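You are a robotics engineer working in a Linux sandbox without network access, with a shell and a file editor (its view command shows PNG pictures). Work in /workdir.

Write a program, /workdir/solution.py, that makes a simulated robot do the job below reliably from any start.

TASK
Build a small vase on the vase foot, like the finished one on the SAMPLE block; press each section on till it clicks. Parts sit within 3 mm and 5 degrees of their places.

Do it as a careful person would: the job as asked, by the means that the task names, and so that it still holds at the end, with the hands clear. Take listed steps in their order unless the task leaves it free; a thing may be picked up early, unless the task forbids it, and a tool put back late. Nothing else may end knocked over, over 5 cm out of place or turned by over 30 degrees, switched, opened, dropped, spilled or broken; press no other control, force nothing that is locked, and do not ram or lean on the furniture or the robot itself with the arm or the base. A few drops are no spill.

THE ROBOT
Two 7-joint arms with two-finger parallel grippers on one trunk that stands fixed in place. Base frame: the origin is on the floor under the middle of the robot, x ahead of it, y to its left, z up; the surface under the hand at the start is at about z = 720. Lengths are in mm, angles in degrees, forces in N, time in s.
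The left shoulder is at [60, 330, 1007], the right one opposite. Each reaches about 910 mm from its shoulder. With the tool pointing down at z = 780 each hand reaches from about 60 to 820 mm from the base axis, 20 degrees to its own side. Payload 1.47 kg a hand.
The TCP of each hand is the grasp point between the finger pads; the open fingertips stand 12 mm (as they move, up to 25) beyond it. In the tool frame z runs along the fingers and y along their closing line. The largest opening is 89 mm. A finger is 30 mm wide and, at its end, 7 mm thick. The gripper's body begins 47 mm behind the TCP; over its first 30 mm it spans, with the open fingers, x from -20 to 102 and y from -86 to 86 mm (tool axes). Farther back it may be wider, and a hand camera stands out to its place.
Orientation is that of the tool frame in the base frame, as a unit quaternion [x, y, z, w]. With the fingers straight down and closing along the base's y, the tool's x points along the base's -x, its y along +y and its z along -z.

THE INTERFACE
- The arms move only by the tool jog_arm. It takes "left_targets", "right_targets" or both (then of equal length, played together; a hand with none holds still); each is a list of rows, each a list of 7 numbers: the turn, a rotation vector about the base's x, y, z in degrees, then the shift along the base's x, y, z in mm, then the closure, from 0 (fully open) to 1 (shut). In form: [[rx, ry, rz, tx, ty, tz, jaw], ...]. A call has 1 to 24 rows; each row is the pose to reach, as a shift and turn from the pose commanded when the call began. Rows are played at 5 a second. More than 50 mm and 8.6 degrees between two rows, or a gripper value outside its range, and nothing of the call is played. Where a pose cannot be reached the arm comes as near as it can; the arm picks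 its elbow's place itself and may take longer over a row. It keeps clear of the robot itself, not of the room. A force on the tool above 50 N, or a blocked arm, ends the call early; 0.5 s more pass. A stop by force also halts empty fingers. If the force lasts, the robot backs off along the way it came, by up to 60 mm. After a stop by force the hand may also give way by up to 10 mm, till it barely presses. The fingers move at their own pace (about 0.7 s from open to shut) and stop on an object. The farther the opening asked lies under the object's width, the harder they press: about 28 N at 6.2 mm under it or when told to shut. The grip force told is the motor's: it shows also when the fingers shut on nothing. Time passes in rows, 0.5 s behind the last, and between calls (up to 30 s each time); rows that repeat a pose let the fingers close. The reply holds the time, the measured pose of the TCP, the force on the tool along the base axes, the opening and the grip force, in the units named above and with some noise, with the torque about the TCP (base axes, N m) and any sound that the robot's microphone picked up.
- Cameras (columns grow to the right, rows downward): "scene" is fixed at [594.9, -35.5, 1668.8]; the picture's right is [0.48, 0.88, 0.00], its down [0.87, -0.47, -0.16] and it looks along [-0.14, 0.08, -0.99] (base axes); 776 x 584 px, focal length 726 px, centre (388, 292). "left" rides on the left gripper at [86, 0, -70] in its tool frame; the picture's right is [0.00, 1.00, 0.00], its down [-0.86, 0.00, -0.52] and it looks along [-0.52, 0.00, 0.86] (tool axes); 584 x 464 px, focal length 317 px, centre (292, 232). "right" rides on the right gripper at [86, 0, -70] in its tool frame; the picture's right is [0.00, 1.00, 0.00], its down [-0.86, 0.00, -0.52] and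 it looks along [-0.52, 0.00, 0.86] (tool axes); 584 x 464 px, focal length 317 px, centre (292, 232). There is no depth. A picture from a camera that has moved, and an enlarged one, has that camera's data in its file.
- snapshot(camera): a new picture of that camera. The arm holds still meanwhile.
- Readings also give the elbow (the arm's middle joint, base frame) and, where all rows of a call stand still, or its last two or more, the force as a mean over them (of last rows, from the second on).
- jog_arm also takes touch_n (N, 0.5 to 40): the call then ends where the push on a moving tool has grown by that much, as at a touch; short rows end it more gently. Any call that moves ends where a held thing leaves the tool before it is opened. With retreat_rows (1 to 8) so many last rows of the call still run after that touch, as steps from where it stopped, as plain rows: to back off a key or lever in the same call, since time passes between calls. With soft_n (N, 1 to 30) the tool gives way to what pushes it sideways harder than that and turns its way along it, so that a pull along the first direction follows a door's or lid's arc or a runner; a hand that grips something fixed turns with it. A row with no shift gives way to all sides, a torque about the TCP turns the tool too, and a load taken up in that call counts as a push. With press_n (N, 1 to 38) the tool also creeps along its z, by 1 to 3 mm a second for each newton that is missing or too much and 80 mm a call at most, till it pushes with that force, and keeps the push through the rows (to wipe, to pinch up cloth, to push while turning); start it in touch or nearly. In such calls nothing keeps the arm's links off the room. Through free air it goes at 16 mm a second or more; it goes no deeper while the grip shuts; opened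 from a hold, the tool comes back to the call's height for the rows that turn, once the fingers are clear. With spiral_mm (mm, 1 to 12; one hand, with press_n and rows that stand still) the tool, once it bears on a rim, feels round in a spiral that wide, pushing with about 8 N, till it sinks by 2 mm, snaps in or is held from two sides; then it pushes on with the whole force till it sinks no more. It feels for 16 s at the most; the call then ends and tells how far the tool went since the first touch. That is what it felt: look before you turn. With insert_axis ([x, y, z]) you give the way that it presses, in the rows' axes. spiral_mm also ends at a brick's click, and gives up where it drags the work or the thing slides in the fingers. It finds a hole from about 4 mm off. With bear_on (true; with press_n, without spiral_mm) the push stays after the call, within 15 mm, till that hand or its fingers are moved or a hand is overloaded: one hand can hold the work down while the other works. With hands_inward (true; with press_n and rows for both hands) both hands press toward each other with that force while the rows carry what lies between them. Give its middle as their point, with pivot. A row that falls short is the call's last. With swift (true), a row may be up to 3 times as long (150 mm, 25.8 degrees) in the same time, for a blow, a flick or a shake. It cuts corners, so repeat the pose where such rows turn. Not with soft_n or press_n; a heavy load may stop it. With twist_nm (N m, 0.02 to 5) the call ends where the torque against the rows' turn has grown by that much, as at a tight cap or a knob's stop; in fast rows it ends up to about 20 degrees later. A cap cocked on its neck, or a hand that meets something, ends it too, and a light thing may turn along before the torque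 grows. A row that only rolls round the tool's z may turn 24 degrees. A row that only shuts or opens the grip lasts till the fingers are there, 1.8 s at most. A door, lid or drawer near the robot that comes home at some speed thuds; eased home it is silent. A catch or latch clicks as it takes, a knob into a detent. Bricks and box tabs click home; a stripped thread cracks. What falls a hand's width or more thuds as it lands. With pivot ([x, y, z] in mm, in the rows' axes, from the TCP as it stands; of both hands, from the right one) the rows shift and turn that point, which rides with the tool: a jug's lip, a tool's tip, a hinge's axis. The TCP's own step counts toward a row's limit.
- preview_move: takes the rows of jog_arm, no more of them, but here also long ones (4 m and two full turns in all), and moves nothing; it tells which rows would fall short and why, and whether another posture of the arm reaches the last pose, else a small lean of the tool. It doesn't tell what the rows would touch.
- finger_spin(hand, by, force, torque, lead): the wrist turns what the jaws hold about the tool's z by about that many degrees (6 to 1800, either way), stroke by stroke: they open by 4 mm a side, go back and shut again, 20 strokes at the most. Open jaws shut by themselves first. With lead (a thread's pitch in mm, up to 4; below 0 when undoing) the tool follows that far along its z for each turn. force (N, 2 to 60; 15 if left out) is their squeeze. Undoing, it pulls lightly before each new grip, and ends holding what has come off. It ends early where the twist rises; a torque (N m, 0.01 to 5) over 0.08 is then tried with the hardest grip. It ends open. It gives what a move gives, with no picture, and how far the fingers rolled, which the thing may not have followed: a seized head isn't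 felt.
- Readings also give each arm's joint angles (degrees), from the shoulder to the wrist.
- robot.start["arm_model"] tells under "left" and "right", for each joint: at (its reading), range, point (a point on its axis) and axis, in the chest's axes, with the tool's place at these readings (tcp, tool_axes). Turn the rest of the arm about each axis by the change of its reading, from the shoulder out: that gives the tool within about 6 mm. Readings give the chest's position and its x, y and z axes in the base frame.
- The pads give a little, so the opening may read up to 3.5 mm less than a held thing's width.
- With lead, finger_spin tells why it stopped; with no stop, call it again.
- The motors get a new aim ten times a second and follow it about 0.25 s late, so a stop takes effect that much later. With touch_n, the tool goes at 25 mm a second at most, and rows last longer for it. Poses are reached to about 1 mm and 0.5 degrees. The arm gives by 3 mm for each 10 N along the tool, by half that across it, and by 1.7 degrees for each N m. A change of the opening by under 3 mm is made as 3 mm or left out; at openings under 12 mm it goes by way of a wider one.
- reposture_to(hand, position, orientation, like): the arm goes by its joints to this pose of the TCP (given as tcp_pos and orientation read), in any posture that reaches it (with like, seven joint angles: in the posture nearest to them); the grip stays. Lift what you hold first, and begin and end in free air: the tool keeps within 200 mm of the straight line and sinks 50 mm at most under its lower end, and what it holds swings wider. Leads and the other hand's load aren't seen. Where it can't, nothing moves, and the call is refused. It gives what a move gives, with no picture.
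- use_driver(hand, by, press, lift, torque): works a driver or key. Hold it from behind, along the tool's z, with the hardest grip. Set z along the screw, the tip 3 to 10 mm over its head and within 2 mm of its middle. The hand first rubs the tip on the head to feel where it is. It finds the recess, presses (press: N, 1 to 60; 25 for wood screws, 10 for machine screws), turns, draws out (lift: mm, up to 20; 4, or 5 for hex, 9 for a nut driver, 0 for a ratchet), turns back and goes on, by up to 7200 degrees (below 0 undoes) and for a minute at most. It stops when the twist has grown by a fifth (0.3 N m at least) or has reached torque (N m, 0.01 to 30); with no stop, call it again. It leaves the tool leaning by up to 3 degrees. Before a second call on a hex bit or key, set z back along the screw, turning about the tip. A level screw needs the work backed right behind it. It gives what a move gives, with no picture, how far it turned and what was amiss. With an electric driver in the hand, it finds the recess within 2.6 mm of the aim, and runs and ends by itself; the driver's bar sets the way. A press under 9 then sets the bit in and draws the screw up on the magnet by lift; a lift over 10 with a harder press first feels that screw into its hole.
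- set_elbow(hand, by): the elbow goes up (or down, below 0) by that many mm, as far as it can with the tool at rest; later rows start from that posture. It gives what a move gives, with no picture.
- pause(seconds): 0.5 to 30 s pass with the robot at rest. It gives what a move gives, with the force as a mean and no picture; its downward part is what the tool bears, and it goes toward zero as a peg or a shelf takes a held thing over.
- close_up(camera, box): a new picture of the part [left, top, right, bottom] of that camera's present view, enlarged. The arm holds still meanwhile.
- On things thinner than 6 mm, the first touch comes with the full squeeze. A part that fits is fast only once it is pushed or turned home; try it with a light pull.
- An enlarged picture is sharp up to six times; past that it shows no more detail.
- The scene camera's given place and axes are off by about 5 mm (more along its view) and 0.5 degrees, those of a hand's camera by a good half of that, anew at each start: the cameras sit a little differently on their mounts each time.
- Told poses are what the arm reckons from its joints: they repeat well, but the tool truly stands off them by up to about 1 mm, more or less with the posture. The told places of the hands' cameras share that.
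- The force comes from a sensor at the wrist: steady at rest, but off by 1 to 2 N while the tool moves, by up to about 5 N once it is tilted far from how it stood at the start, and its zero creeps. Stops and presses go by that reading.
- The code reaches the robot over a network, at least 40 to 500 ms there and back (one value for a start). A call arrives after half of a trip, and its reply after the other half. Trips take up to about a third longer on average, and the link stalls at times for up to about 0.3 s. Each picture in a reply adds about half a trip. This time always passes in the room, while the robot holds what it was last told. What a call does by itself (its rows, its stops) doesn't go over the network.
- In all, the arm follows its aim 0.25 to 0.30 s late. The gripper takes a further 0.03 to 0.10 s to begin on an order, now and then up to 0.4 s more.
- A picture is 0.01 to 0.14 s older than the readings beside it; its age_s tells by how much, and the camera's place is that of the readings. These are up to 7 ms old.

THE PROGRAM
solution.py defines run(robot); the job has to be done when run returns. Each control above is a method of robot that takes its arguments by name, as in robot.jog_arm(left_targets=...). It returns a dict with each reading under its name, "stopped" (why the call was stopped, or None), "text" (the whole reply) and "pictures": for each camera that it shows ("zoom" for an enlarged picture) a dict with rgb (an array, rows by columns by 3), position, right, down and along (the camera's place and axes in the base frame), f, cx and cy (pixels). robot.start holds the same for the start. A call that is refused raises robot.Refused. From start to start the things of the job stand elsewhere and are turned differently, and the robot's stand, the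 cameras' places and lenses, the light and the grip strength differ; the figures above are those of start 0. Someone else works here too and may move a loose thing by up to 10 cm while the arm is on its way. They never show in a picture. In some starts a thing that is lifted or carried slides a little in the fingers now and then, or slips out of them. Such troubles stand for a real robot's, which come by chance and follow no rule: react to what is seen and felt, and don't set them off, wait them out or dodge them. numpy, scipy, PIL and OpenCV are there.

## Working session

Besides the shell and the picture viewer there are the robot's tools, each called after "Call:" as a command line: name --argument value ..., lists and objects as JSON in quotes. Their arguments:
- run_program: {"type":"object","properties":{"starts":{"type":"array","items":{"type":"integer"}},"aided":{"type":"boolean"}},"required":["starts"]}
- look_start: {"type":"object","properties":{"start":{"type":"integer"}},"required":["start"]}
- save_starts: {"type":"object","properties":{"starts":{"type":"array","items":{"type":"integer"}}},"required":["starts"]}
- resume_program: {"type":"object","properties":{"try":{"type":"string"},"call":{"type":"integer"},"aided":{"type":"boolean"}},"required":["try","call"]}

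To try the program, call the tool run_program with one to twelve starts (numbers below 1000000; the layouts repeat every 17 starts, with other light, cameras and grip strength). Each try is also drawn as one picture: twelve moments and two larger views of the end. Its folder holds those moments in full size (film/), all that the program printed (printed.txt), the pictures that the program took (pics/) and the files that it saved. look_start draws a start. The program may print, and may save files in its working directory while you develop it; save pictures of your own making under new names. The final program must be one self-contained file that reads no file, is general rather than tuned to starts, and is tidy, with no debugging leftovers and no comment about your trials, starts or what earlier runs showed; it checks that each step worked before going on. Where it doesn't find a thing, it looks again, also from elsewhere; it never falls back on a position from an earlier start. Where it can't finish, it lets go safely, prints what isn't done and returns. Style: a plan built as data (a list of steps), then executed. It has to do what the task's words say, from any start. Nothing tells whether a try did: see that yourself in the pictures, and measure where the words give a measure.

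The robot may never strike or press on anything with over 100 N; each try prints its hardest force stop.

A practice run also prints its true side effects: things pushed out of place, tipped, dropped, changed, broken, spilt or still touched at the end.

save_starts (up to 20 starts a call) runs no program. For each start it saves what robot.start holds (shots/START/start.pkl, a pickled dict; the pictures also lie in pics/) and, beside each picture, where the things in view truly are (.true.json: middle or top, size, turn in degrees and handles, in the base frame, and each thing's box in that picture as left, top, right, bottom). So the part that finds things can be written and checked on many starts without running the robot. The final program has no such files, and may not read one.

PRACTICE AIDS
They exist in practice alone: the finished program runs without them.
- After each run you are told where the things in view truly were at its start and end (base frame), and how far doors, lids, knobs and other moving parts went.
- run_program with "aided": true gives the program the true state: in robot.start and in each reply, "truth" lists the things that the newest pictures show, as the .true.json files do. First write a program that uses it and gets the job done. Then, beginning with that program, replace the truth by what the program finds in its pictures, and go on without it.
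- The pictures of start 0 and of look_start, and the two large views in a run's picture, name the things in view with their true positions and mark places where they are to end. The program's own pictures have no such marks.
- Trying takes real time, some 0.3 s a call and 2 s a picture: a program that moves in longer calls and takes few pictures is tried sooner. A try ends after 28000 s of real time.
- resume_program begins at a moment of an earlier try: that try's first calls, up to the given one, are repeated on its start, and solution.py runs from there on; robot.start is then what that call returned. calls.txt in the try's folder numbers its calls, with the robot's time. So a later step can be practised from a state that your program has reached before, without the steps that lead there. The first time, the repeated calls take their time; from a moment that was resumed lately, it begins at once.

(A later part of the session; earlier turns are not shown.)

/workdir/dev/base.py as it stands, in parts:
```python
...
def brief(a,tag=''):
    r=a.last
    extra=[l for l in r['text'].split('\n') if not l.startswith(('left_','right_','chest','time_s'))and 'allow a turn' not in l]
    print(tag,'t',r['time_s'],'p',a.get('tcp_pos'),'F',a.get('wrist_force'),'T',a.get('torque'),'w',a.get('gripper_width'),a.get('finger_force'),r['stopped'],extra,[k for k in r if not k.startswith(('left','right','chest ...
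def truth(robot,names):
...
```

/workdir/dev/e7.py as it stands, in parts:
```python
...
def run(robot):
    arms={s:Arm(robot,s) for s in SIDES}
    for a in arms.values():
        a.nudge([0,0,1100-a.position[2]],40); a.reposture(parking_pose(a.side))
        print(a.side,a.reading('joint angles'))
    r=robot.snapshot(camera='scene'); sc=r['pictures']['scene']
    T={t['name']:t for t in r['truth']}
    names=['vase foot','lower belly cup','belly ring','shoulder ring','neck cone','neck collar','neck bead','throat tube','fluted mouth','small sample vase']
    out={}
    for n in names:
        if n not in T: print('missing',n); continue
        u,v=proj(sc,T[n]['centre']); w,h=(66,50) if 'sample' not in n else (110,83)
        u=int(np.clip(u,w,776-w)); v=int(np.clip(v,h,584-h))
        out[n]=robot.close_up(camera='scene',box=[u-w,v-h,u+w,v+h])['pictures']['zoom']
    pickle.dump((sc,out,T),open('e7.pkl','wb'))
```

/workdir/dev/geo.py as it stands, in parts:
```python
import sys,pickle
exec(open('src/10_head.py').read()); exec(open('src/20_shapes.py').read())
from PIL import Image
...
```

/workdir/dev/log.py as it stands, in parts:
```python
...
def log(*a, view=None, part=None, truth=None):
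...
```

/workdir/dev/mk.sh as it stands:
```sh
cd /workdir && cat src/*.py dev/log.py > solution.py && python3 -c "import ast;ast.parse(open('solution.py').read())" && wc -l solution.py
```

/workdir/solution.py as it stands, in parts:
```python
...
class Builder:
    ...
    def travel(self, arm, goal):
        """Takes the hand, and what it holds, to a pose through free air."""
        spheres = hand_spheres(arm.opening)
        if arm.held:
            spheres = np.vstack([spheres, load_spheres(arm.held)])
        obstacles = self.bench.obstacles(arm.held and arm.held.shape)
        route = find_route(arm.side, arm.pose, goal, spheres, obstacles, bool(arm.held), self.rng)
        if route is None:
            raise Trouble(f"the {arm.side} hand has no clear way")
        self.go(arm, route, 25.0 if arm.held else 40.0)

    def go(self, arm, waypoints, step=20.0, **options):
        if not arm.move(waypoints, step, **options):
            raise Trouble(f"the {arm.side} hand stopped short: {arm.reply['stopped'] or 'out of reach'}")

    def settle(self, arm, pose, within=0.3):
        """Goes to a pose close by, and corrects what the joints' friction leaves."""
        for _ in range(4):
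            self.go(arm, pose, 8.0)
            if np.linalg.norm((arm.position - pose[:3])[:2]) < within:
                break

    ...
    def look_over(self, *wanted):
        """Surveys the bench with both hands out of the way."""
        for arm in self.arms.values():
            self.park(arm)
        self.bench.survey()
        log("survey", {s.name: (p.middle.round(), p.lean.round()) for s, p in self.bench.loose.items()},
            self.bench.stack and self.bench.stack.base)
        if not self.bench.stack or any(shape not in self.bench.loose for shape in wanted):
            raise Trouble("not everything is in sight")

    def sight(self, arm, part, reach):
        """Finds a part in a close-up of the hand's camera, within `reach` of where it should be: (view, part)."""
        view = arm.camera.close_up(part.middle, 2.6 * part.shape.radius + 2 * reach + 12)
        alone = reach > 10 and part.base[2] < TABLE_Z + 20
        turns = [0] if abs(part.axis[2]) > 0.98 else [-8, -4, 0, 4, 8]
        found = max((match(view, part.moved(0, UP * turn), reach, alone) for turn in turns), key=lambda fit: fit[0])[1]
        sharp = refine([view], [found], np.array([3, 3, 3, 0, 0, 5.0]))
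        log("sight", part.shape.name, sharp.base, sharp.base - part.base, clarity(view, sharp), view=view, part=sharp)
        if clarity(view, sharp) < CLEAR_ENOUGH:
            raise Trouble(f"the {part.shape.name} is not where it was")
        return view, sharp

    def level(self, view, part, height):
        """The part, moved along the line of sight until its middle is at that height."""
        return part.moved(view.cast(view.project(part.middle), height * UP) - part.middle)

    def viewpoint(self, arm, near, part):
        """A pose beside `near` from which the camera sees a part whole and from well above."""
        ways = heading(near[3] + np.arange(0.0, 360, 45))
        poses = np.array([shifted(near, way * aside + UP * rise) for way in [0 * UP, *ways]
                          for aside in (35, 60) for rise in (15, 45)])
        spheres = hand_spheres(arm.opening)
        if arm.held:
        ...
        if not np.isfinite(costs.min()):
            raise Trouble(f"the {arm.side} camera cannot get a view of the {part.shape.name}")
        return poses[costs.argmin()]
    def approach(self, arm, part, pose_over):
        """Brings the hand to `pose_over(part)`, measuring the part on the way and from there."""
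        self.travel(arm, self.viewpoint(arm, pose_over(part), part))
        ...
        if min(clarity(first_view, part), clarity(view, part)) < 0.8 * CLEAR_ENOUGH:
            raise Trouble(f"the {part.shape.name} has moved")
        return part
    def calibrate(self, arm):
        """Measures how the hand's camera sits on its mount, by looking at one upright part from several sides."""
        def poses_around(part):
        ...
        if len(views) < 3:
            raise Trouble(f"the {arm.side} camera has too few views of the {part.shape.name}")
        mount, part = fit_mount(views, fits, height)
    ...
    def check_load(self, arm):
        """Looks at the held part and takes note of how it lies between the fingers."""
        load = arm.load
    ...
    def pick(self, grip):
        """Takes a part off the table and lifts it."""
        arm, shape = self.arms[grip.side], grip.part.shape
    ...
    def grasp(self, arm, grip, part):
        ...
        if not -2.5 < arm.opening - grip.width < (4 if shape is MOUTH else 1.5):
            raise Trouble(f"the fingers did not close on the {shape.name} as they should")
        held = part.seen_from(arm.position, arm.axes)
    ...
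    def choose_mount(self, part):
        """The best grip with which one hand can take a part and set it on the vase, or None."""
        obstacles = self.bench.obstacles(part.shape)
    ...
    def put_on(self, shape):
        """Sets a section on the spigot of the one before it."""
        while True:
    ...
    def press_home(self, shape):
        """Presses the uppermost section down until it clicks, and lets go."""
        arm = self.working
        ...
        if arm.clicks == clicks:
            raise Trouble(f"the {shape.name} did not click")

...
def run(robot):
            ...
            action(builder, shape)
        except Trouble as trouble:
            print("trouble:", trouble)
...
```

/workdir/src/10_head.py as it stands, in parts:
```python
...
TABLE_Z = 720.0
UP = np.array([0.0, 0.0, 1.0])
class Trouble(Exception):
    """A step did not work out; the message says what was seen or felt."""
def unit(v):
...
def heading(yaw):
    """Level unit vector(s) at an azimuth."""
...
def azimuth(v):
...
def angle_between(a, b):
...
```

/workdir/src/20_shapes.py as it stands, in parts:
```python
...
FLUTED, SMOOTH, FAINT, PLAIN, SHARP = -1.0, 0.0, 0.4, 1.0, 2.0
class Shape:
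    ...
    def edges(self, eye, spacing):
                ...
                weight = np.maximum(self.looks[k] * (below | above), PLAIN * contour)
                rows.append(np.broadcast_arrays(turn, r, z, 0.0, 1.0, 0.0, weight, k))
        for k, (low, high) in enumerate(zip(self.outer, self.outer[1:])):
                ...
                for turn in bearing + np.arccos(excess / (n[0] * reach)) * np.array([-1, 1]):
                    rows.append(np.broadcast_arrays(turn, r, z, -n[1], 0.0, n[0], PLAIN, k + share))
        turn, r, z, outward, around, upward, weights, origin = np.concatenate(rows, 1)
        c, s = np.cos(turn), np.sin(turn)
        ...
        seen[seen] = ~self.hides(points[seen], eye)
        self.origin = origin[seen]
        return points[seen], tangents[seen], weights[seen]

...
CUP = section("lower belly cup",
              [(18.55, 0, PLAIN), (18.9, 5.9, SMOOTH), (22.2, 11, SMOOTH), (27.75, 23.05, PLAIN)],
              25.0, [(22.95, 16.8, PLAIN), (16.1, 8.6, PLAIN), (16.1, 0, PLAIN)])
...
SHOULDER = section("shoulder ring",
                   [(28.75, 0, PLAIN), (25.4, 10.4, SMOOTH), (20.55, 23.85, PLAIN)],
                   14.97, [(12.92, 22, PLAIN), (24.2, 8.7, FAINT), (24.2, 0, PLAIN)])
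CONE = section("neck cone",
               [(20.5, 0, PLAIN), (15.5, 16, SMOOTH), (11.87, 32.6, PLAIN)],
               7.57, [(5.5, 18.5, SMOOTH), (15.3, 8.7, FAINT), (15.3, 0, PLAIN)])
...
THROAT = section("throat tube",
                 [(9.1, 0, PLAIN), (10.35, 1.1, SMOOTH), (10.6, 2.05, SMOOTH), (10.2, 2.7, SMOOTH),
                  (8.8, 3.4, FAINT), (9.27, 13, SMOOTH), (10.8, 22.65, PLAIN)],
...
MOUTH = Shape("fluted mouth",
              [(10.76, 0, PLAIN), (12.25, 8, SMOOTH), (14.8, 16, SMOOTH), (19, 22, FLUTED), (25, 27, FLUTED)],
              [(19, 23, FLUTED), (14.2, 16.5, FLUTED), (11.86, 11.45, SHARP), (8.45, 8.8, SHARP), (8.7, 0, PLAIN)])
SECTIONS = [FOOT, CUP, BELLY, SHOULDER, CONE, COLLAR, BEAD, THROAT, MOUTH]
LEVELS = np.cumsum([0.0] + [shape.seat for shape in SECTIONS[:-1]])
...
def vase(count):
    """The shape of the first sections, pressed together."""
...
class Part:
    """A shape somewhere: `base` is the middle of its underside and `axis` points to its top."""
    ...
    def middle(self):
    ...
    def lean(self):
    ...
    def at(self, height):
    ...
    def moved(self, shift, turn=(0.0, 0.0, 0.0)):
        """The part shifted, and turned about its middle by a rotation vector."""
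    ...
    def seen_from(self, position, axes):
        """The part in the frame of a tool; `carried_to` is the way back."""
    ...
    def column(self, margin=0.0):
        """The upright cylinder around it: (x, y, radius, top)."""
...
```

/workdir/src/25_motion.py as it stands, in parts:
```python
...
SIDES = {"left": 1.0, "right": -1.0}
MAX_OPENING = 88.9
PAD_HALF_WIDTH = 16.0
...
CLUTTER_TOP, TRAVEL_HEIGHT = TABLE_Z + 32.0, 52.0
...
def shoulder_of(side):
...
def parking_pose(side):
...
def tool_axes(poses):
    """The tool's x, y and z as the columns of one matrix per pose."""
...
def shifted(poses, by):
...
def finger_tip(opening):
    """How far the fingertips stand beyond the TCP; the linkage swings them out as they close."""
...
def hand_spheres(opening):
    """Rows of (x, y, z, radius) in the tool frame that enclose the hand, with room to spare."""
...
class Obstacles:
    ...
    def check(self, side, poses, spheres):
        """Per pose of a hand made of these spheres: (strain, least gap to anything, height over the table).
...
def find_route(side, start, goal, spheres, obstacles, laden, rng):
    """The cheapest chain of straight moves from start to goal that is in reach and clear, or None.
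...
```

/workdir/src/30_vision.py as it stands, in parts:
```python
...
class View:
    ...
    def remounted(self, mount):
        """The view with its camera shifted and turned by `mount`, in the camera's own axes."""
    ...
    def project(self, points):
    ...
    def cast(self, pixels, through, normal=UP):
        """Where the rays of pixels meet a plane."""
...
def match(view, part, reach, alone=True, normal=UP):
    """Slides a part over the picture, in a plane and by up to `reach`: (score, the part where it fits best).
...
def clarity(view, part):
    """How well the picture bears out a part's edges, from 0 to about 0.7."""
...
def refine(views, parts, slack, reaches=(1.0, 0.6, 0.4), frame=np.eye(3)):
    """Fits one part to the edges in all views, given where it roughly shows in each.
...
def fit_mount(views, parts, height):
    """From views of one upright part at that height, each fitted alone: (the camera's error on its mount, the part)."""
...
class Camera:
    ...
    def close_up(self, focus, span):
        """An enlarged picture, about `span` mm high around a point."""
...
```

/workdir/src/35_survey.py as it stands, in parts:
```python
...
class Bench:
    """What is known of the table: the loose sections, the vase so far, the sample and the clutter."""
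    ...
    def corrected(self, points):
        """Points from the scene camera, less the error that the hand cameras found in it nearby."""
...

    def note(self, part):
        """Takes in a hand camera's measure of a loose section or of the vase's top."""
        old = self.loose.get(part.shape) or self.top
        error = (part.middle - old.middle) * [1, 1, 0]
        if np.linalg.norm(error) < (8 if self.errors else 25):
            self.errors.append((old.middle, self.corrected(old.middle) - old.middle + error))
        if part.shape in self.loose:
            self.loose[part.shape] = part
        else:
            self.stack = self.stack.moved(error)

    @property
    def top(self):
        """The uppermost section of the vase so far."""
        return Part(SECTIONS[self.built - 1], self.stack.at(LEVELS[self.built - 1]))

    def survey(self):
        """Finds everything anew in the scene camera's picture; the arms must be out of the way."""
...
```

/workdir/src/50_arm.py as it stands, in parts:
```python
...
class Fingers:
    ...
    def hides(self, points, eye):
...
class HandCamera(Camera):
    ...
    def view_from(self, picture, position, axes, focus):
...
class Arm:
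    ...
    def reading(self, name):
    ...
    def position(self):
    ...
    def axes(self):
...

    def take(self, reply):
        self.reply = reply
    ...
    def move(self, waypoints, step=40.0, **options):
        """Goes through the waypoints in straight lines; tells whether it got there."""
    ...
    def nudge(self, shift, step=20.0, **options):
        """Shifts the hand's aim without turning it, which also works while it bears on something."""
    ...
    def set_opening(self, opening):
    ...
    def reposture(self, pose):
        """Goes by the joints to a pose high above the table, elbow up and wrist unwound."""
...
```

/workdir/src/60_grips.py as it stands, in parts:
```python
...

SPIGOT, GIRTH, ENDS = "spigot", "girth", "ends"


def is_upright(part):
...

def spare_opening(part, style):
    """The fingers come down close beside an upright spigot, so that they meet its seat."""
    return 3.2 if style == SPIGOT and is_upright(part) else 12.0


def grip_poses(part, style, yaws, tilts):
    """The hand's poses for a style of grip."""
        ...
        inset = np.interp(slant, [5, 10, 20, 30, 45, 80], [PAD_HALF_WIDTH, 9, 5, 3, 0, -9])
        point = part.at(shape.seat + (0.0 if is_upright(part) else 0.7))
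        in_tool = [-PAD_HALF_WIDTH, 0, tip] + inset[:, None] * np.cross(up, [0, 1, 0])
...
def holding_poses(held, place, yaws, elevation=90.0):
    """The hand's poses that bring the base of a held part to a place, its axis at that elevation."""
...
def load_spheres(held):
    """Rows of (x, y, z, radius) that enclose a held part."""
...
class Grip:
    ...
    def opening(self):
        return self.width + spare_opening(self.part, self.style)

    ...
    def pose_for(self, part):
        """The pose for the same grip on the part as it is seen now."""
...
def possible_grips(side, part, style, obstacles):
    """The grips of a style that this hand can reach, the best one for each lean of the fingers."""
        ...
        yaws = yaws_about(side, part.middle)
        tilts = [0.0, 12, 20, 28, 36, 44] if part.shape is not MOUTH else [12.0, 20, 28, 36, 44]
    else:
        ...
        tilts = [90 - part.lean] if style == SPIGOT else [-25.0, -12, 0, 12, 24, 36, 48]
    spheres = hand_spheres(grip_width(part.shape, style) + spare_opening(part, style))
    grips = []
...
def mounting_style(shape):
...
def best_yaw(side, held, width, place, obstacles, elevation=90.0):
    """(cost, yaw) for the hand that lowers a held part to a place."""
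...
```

View /workdir/v/a.png

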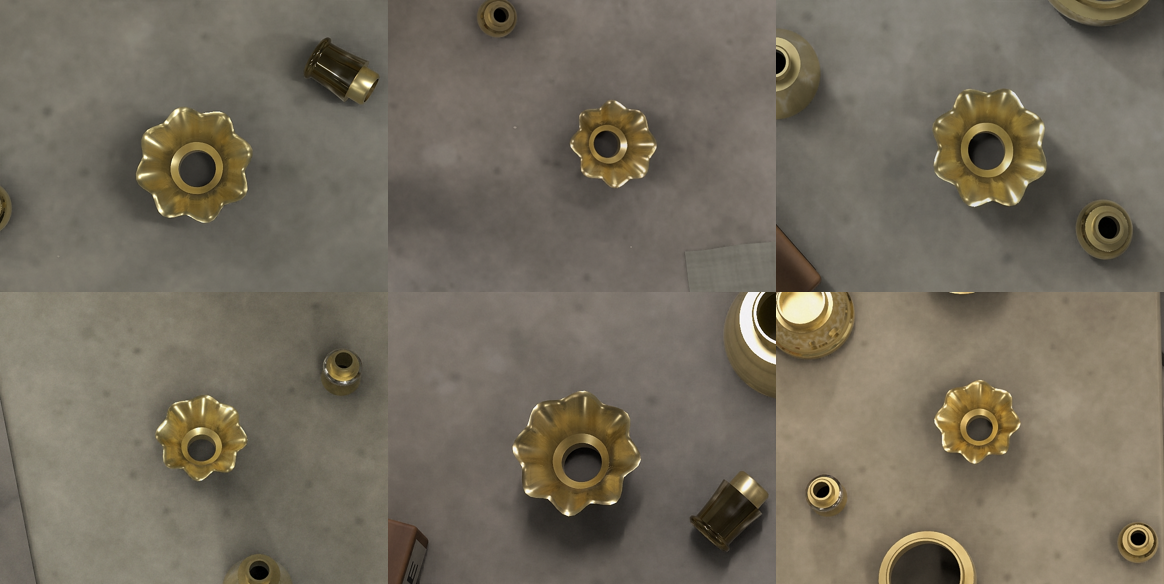

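```bash
cd /workdir && python3 - <<'E'
p='src/60_grips.py'; s=open(p).read()
s=s.replace('''SPIGOT, GIRTH, ENDS = "spigot", "girth", "ends"
''','''SPIGOT, GIRTH, ENDS = "spigot", "girth", "ends"
SPARE_OPENING = 11.0
''')
s=s.replace('''def spare_opening(part, style):
    """The fingers come down close beside an upright spigot, so that they meet its seat."""
    return 3.2 if style == SPIGOT and is_upright(part) else 12.0


''','')
s=s.replace("shape.seat + (0.0 if is_upright(part) else 0.7)","shape.seat + (0.2 if is_upright(part) else 0.9)")
s=s.replace("self.width + spare_opening(self.part, self.style)","self.width + SPARE_OPENING")
s=s.replace("+ spare_opening(part, style))","+ SPARE_OPENING)")
s=s.replace("tilts = [0.0, 12, 20, 28, 36, 44] if part.shape is not MOUTH else [12.0, 20, 28, 36, 44]","tilts = [0.0, 12, 20, 28, 36, 44]")
open(p,'w').write(s)

p='src/50_arm.py'; s=open(p).read()
s=s.replace('''    def take(self, reply):''','''    @property
    def spheres(self):
        """What must stay clear of things: the hand and what it holds."""
        return np.vstack([hand_spheres(self.opening), *([load_spheres(self.held)] if self.held else [])])

    def take(self, reply):''')
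open(p,'w').write(s)

p='src/35_survey.py'; s=open(p).read()
a=s.index('    def note(self, part):'); b=s.index('    @property\n    def top')
s=s[:a]+'''    def note(self, part):
        """Takes in a hand camera's measure of a loose section or of the vase."""
        old = self.loose.get(part.shape) or self.stack
        error = (part.middle - old.middle) * [1, 1, 0]
        if np.linalg.norm(error) < (8 if self.errors else 25):
            self.errors.append((old.middle, self.corrected(old.middle) - old.middle + error))
        if part.shape in self.loose:
            self.loose[part.shape] = part
        else:
            self.stack = self.stack.moved(error)

'''+s[b:]
a=s.index('    @property\n    def top'); b=s.index('    def survey')
s=s[:a]+s[b:]
open(p,'w').write(s)

p='src/20_shapes.py'; s=open(p).read()
s=s.replace("        self.origin = origin[seen]\n","")
s=s.replace("np.broadcast_arrays(turn, r, z, 0.0, 1.0, 0.0, weight, k)","np.broadcast_arrays(turn, r, z, 0.0, 1.0, 0.0, weight)")
s=s.replace("np.broadcast_arrays(turn, r, z, -n[1], 0.0, n[0], PLAIN, k + share)","np.broadcast_arrays(turn, r, z, -n[1], 0.0, n[0], PLAIN)")
s=s.replace("upward, weights, origin = np","upward, weights = np")
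s=s.replace("[(9.1, 0, PLAIN), (10.35, 1.1, SMOOTH), (10.6, 2.05, SMOOTH), (10.2, 2.7, SMOOTH),","[(9.1, 0, PLAIN), (10.35, 1.1, SMOOTH), (10.6, 2.05, SMOOTH), (10.2, 2.7, SMOOTH),")
open(p,'w').write(s)
E
cat > src/70_skills.py <<'E'
# ---------------------------------------------------------------------------
# The work
# ---------------------------------------------------------------------------

CLEAR_ENOUGH = 0.25
MOST_PRESS = 36.0
ATTEMPTS = 6

# (yaw from straight out, tilt, camera's angle off the vertical, distance)
CALIBRATION_VIEWS = [(0, 0, 25, 200), (-90, 0, 10, 190), (-90, 0, 38, 140), (-40, 28, 0, 190), (0, 28, 12, 135),
                     (40, 28, -8, 160), (90, 0, 38, 140), (90, 0, 10, 190)]


def head_of(part):
    """The uppermost section of a part, which may be a stack of them."""
    count = next((k for k in range(1, len(SECTIONS) + 1) if part.shape is vase(k)), 0)
    return Part(SECTIONS[count - 1], part.at(LEVELS[count - 1]), part.axis) if count else part


class Builder:
    def __init__(self, robot):
        self.robot = robot
        self.arms = {side: Arm(robot, side) for side in SIDES}
        self.bench = Bench(robot)
        self.rng = np.random.default_rng(0)
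        self.working = None

    # --- getting about ---

    def obstacles_for(self, arm):
        return self.bench.obstacles(arm.held and arm.held.shape)

    def travel(self, arm, goal):
        """Takes the hand, and what it holds, to a pose through free air."""
        route = find_route(arm.side, arm.pose, goal, arm.spheres, self.obstacles_for(arm), bool(arm.held), self.rng)
        if route is None:
            raise Trouble(f"the {arm.side} hand has no clear way")
        self.go(arm, route, 25.0 if arm.held else 45.0)

    def go(self, arm, waypoints, step=20.0, **options):
        if not arm.move(waypoints, step, **options):
            raise Trouble(f"the {arm.side} hand stopped short: {arm.reply['stopped'] or 'out of reach'}")

    def settle(self, arm, pose, within=0.35):
        """Goes to a pose close by, and corrects what the joints' friction leaves."""
        for _ in range(3):
            self.go(arm, pose, 8.0)
            if np.linalg.norm((arm.position - pose[:3])[:2]) < within:
                break

    def park(self, arm):
        if arm.parked:
            return
        if self.bench.clutter is None:
            arm.nudge(UP * max(1100 - arm.position[2], 0), 40.0)
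        else:
            self.travel(arm, parking_pose(arm.side))
        if self.bench.clutter is None or np.abs(arm.reading("joint angles")[[2, 4, 6]]).max() > 25:
            arm.reposture(parking_pose(arm.side))
        arm.parked = True

    # --- looking ---

    def look_over(self, *wanted):
        """Surveys the bench with both hands out of the way."""
        for arm in self.arms.values():
            self.park(arm)
        self.bench.survey()
        log("survey", {s.name: (p.middle.round(), p.lean.round()) for s, p in self.bench.loose.items()},
            self.bench.stack and self.bench.stack.base)
        if not self.bench.stack or any(shape not in self.bench.loose for shape in wanted):
            raise Trouble("not everything is in sight")

    def sight(self, arm, part, reach):
        """Finds a part in a close-up of the hand's camera, within `reach` of where it should be: (view, part)."""
        head = head_of(part)
        view = arm.camera.close_up(head.middle, 2.6 * head.shape.radius + 2 * reach + 24)
        alone = reach > 10 and head.base[2] < TABLE_Z + 20
        turns = [0] if abs(part.axis[2]) > 0.98 else [-8, -4, 0, 4, 8]
        found = max((match(view, part.moved(0, UP * turn), reach, alone) for turn in turns), key=lambda fit: fit[0])[1]
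        sharp = refine([view], [found], np.array([3, 3, 3, 0, 0, 5.0]))
        log("sight", head.shape.name, sharp.base, sharp.base - part.base, clarity(view, sharp), view=view, part=sharp)
        if clarity(view, sharp) < CLEAR_ENOUGH:
            raise Trouble(f"the {part.shape.name} is not where it was")
        return view, sharp

    def level(self, view, part, height):
        """The part, moved along the line of sight until its middle is at that height."""
        return part.moved(view.cast(view.project(part.middle), height * UP) - part.middle)

    def viewpoint(self, arm, near, part):
        """A pose beside `near` from which the camera sees a part whole and from well above."""
        ways = heading(near[3] + np.arange(0.0, 360, 45))
        poses = np.array([shifted(near, way * aside + UP * rise) for way in [0 * UP, *ways]
                          for aside in (35, 60) for rise in (10, 40)])
        obstacles = self.obstacles_for(arm)
        poses[:, 2] += np.maximum(TRAVEL_HEIGHT - obstacles.check(arm.side, poses, arm.spheres)[2], 0)
        costs = obstacles.cost(arm.side, poses, arm.spheres)
        for k in np.nonzero(np.isfinite(costs))[0]:
            view = arm.camera.view_from(arm.camera.lens, poses[k, :3], tool_axes(poses[k]), part.middle)
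            around = part.top + (part.shape.radius + 8) * heading(np.arange(0.0, 360, 15))
            shown = (np.abs(view.project(around) - view.size / 2) < view.size / 2).all(1)
            for screen in view.screens:
                shown &= ~screen.hides(around, view.eye)
            costs[k] += 12 * (1 - shown.mean()) + angle_between(unit(view.eye - part.top), UP) / 12
        if not np.isfinite(costs.min()):
            raise Trouble(f"the {arm.side} camera cannot get a view of the {part.shape.name}")
        return poses[costs.argmin()]

    def approach(self, arm, part, pose_over):
        """Brings the hand to `pose_over(part)`, measuring the part on the way and from there."""
        self.travel(arm, self.viewpoint(arm, pose_over(part), head_of(part)))
        first_view, first = self.sight(arm, part, 14)
        part = self.level(first_view, first, part.middle[2])
        self.bench.note(part)
        if arm.held:
            self.check_load(arm)
        self.travel(arm, pose_over(part))
        view, second = self.sight(arm, part, 2.5)
        tilt = 3.0 if not is_upright(part) else 0.3 if part.shape.height > 60 else 0.0
        part = refine([first_view, view], [first, second], np.array([2, 2, 0.1, tilt, tilt, 3]), (0.5, 0.4))
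        log("both", part.base, part.top, part.axis, clarity(first_view, part), clarity(view, part), truth=head_of(part).shape.name)
        if clarity(view, part) < 0.5 * clarity(view, second):
            raise Trouble(f"the {part.shape.name} has moved")
        if arm.held:
            self.check_load(arm)
        return part

    def calibrate(self, arm):
        """Measures how the hand's camera sits on its mount, by looking at one upright part from several sides."""
        def poses_around(part):
            yaw, tilt, slant, distance = np.array(CALIBRATION_VIEWS, float).T
            yaw += azimuth(part.base - shoulder_of(arm.side))
            eyes = part.top + distance[:, None] * (heading(yaw) * np.sin(np.radians(slant))[:, None]
                                                   + UP * np.cos(np.radians(slant))[:, None])
            poses = np.column_stack([eyes, yaw, tilt])
            poses = shifted(poses, -tool_axes(poses) @ arm.camera.place)
            strain, gap, height = self.bench.obstacles().check(arm.side, poses, hand_spheres(arm.opening))
            return poses[(strain < 0.85) & (gap > 8) & (height > 35)]

        arm.set_opening(MAX_OPENING)
        upright = [part for part in [*self.bench.loose.values(), self.bench.stack] if is_upright(part)]
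        part = max(upright, key=lambda part: len(poses_around(part)) + (part.shape in (CUP, SHOULDER, CONE)) * 1.5
                   + self.rng.random())
        height, views, fits = part.base[2], [], []
        for k in range(len(CALIBRATION_VIEWS)):
            poses = poses_around(part)
            if k >= len(poses):
                break
            self.travel(arm, poses[k])
            view, fit = self.sight(arm, part, 9 if views else 26)
            part = part if views else self.level(view, fit, part.middle[2])
            views.append(view)
            fits.append(fit)
        if len(views) < 3:
            raise Trouble(f"the {arm.side} camera has too few views of the {part.shape.name}")
        mount, part = fit_mount(views, fits, height)
        misses = [np.linalg.norm(view.remounted(mount).project(part.top) - view.project(fit.top)) / view.scale
                  for view, fit in zip(views, fits)]
        log("mount", mount, part.base, np.array(misses), truth=part.shape.name)
        if max(misses) > 1.5:
            raise Trouble(f"the {part.shape.name} has moved")
        arm.camera.mount, arm.camera.calibrated = mount, True
        self.bench.note(part)

    def check_load(self, arm):
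        """Looks at the held part and takes note of how it lies between the fingers."""
        load = arm.load
        view = arm.camera.close_up(load.middle, 2.6 * load.shape.radius + 36)
        view.screens.pop()
        slid = [load.moved(-UP * sag, arm.axes[:, 1] * turn) for sag in (0, 4, 8) for turn in range(-36, 37, 6)]
        fits = []
        for guesses, reach in (([load], 3), (slid, 12)):
            found = max((match(view, guess, reach, False, unit(view.eye - load.middle)) for guess in guesses),
                        key=lambda fit: fit[0])[1]
            found = refine([view], [found], np.array([1, 0.5, 1, 1, 2, 0]), frame=arm.axes)
            fits.append((clarity(view, found), found))
            if fits[-1][0] > 0.42:
                break
        sure, found = max(fits, key=lambda fit: fit[0])
        held = found.seen_from(arm.position, arm.axes)
        log("load", held.base - arm.held.base, held.axis - arm.held.axis, clarity(view, load), [round(f[0], 2) for f in fits],
            arm.opening, view=view, part=found, truth=load.shape.name)
        if sure < CLEAR_ENOUGH:
            raise Trouble(f"the {load.shape.name} does not lie in the fingers as it should")
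        arm.held = held

    # --- handling ---

    def pick(self, grip):
        """Takes a part off the table and lifts it."""
        arm = self.arms[grip.side]
        arm.asked_opening = max(grip.opening, 50)

        def pose_over(part, gap=14.0):
            pose = grip.pose_for(part)
            x, _, z = tool_axes(pose)[2]
            lowest = pose[2] + z * finger_tip(grip.width) - abs(x) * PAD_HALF_WIDTH
            return shifted(pose, UP * (part.column()[3] - lowest + gap))

        part = self.approach(arm, grip.part, pose_over)
        pose, shape = grip.pose_for(part), part.shape
        arm.asked_opening = grip.opening
        self.settle(arm, pose_over(part, 4.0), 1.0)
        self.working = arm
        arm.move(pose, 2.5, touch_n=5)
        log("down", arm.position - pose[:3], arm.force, arm.reply["stopped"])
        if np.linalg.norm(arm.position - pose[:3]) > 2.5:
            raise Trouble(f"the fingers met something on their way down to the {shape.name}")
        if abs(arm.position[2] - pose[2]) > 0.5:
            arm.move(pose, 2.5, touch_n=5)
        arm.set_opening(0)
        log("grip", arm.opening, grip.width, arm.position - pose[:3], arm.force, arm.reading("finger_force"))
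        if not -(6 if shape is MOUTH else 2.5) < arm.opening - grip.width < 1.5:
            raise Trouble(f"the fingers did not close on the {shape.name} as they should")
        held = part.seen_from(arm.position, arm.axes)
        arm.held, self.gripped = held.moved([0, -held.middle[1], 0]), arm.opening
        self.go(arm, shifted(arm.pose, UP * TRAVEL_HEIGHT), 15.0)

    def choose_mount(self, part):
        """The best grip with which one hand can take a part and set it on the vase, or None."""
        obstacles = self.bench.obstacles(part.shape)
        place = self.bench.stack.at(self.bench.stack.shape.seat)
        options = []
        for side, arm in self.arms.items():
            for grip in possible_grips(side, part, mounting_style(part.shape), obstacles):
                cost = grip.cost + best_yaw(side, grip.held, grip.width, place, obstacles)[0]
                options.append((cost + 1.5 * (not arm.camera.calibrated), grip))
        cost, grip = min(options, key=lambda option: option[0], default=(np.inf, None))
        log("choose", cost, grip and (grip.side, grip.pose))
        return grip if np.isfinite(cost) else None

    def put_on(self, shape):
        """Sets a section on the spigot of the one before it."""
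        while True:
            self.look_over(shape)
            grip = self.choose_mount(self.bench.loose[shape])
            if grip is None:
                raise Trouble("no grip")
            arm = self.arms[grip.side]
            if arm.camera.calibrated:
                break
            self.calibrate(arm)
        self.pick(grip)
        stack = self.bench.stack
        yaw = best_yaw(arm.side, arm.held, grip.width, stack.at(stack.shape.seat), self.bench.obstacles(shape))[1]

        def pose_over(stack, rise=12.0):
            return holding_poses(arm.held, stack.top + UP * rise, [yaw])[0]

        log("yaw", yaw, pose_over(stack))
        stack = self.approach(arm, stack, pose_over)
        self.settle(arm, pose_over(stack, 2.5))
        log("over", arm.position - pose_over(stack, 2.5)[:3], arm.force, arm.reading("joint angles"))
        self.unloaded = arm.force
        arm.nudge(-UP * 12, 0.55, touch_n=3.5)
        depth = stack.top[2] - arm.load.base[2]
        log("entered", depth, arm.position - pose_over(stack, 2.5)[:3], arm.force - self.unloaded, bool(arm.reply["stopped"]), arm.reply.get("heard"))
        if depth < 4.5:
            raise Trouble(f"the {shape.name} did not slide onto the {head_of(stack).shape.name}")
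        self.bench.built += 1
        self.bench.stack = Part(vase(self.bench.built), self.bench.stack.base)
        del self.bench.loose[shape]

    def press_home(self, shape):
        """Presses the uppermost section down until it clicks, and lets go."""
        arm = self.working
        start, clicks, aim = arm.position, arm.clicks, np.zeros(3)
        for k in range(16):
            push = arm.force - self.unloaded
            log("  press", arm.position - start, push, arm.reply.get("heard"), arm.opening)
            if arm.clicks > clicks or push[2] > MOST_PRESS:
                break
            shift = (start - arm.position) * [0.7, 0.7, 0] - (3.5 if push[2] < 11 else 2.2) * UP
            aim += shift
            arm.nudge(shift, 1.8)
        arm.nudge(-aim + UP * (arm.position[2] - start[2]), 4.0)
        log("eased", arm.position - start, arm.force - self.unloaded)
        arm.set_opening(arm.opening + 10)
        arm.held = None
        self.go(arm, shifted(arm.pose, UP * 25), 8.0)
        self.working = None
        if arm.clicks == clicks:
            raise Trouble(f"the {shape.name} did not click")

    def recover(self):
        arm = self.working
        if arm:
            log("recover", arm.opening, arm.position, arm.held and arm.load.base)
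            if arm.held and abs(arm.opening - self.gripped) < 3:
                raise Trouble("still holding")
            arm.held = None
            arm.set_opening(max(arm.opening + 10, 30))
            arm.move(shifted(arm.pose, UP * 40))
            self.working = None


PLAN = [(action, shape) for shape in SECTIONS[1:] for action in (Builder.put_on, Builder.press_home)]


def run(robot):
    builder = Builder(robot)
    for action, shape in PLAN:
        for attempt in range(3):
            log("=====", action.__name__, shape.name, attempt)
            try:
                builder.recover() if attempt else None
                action(builder, shape)
                break
            except Trouble as trouble:
                print("trouble:", trouble)
                if action is Builder.press_home:
                    return
        else:
            return
    for arm in builder.arms.values():
        builder.park(arm)
E
sh dev/mk.sh
```

```text
1454 solution.py
```

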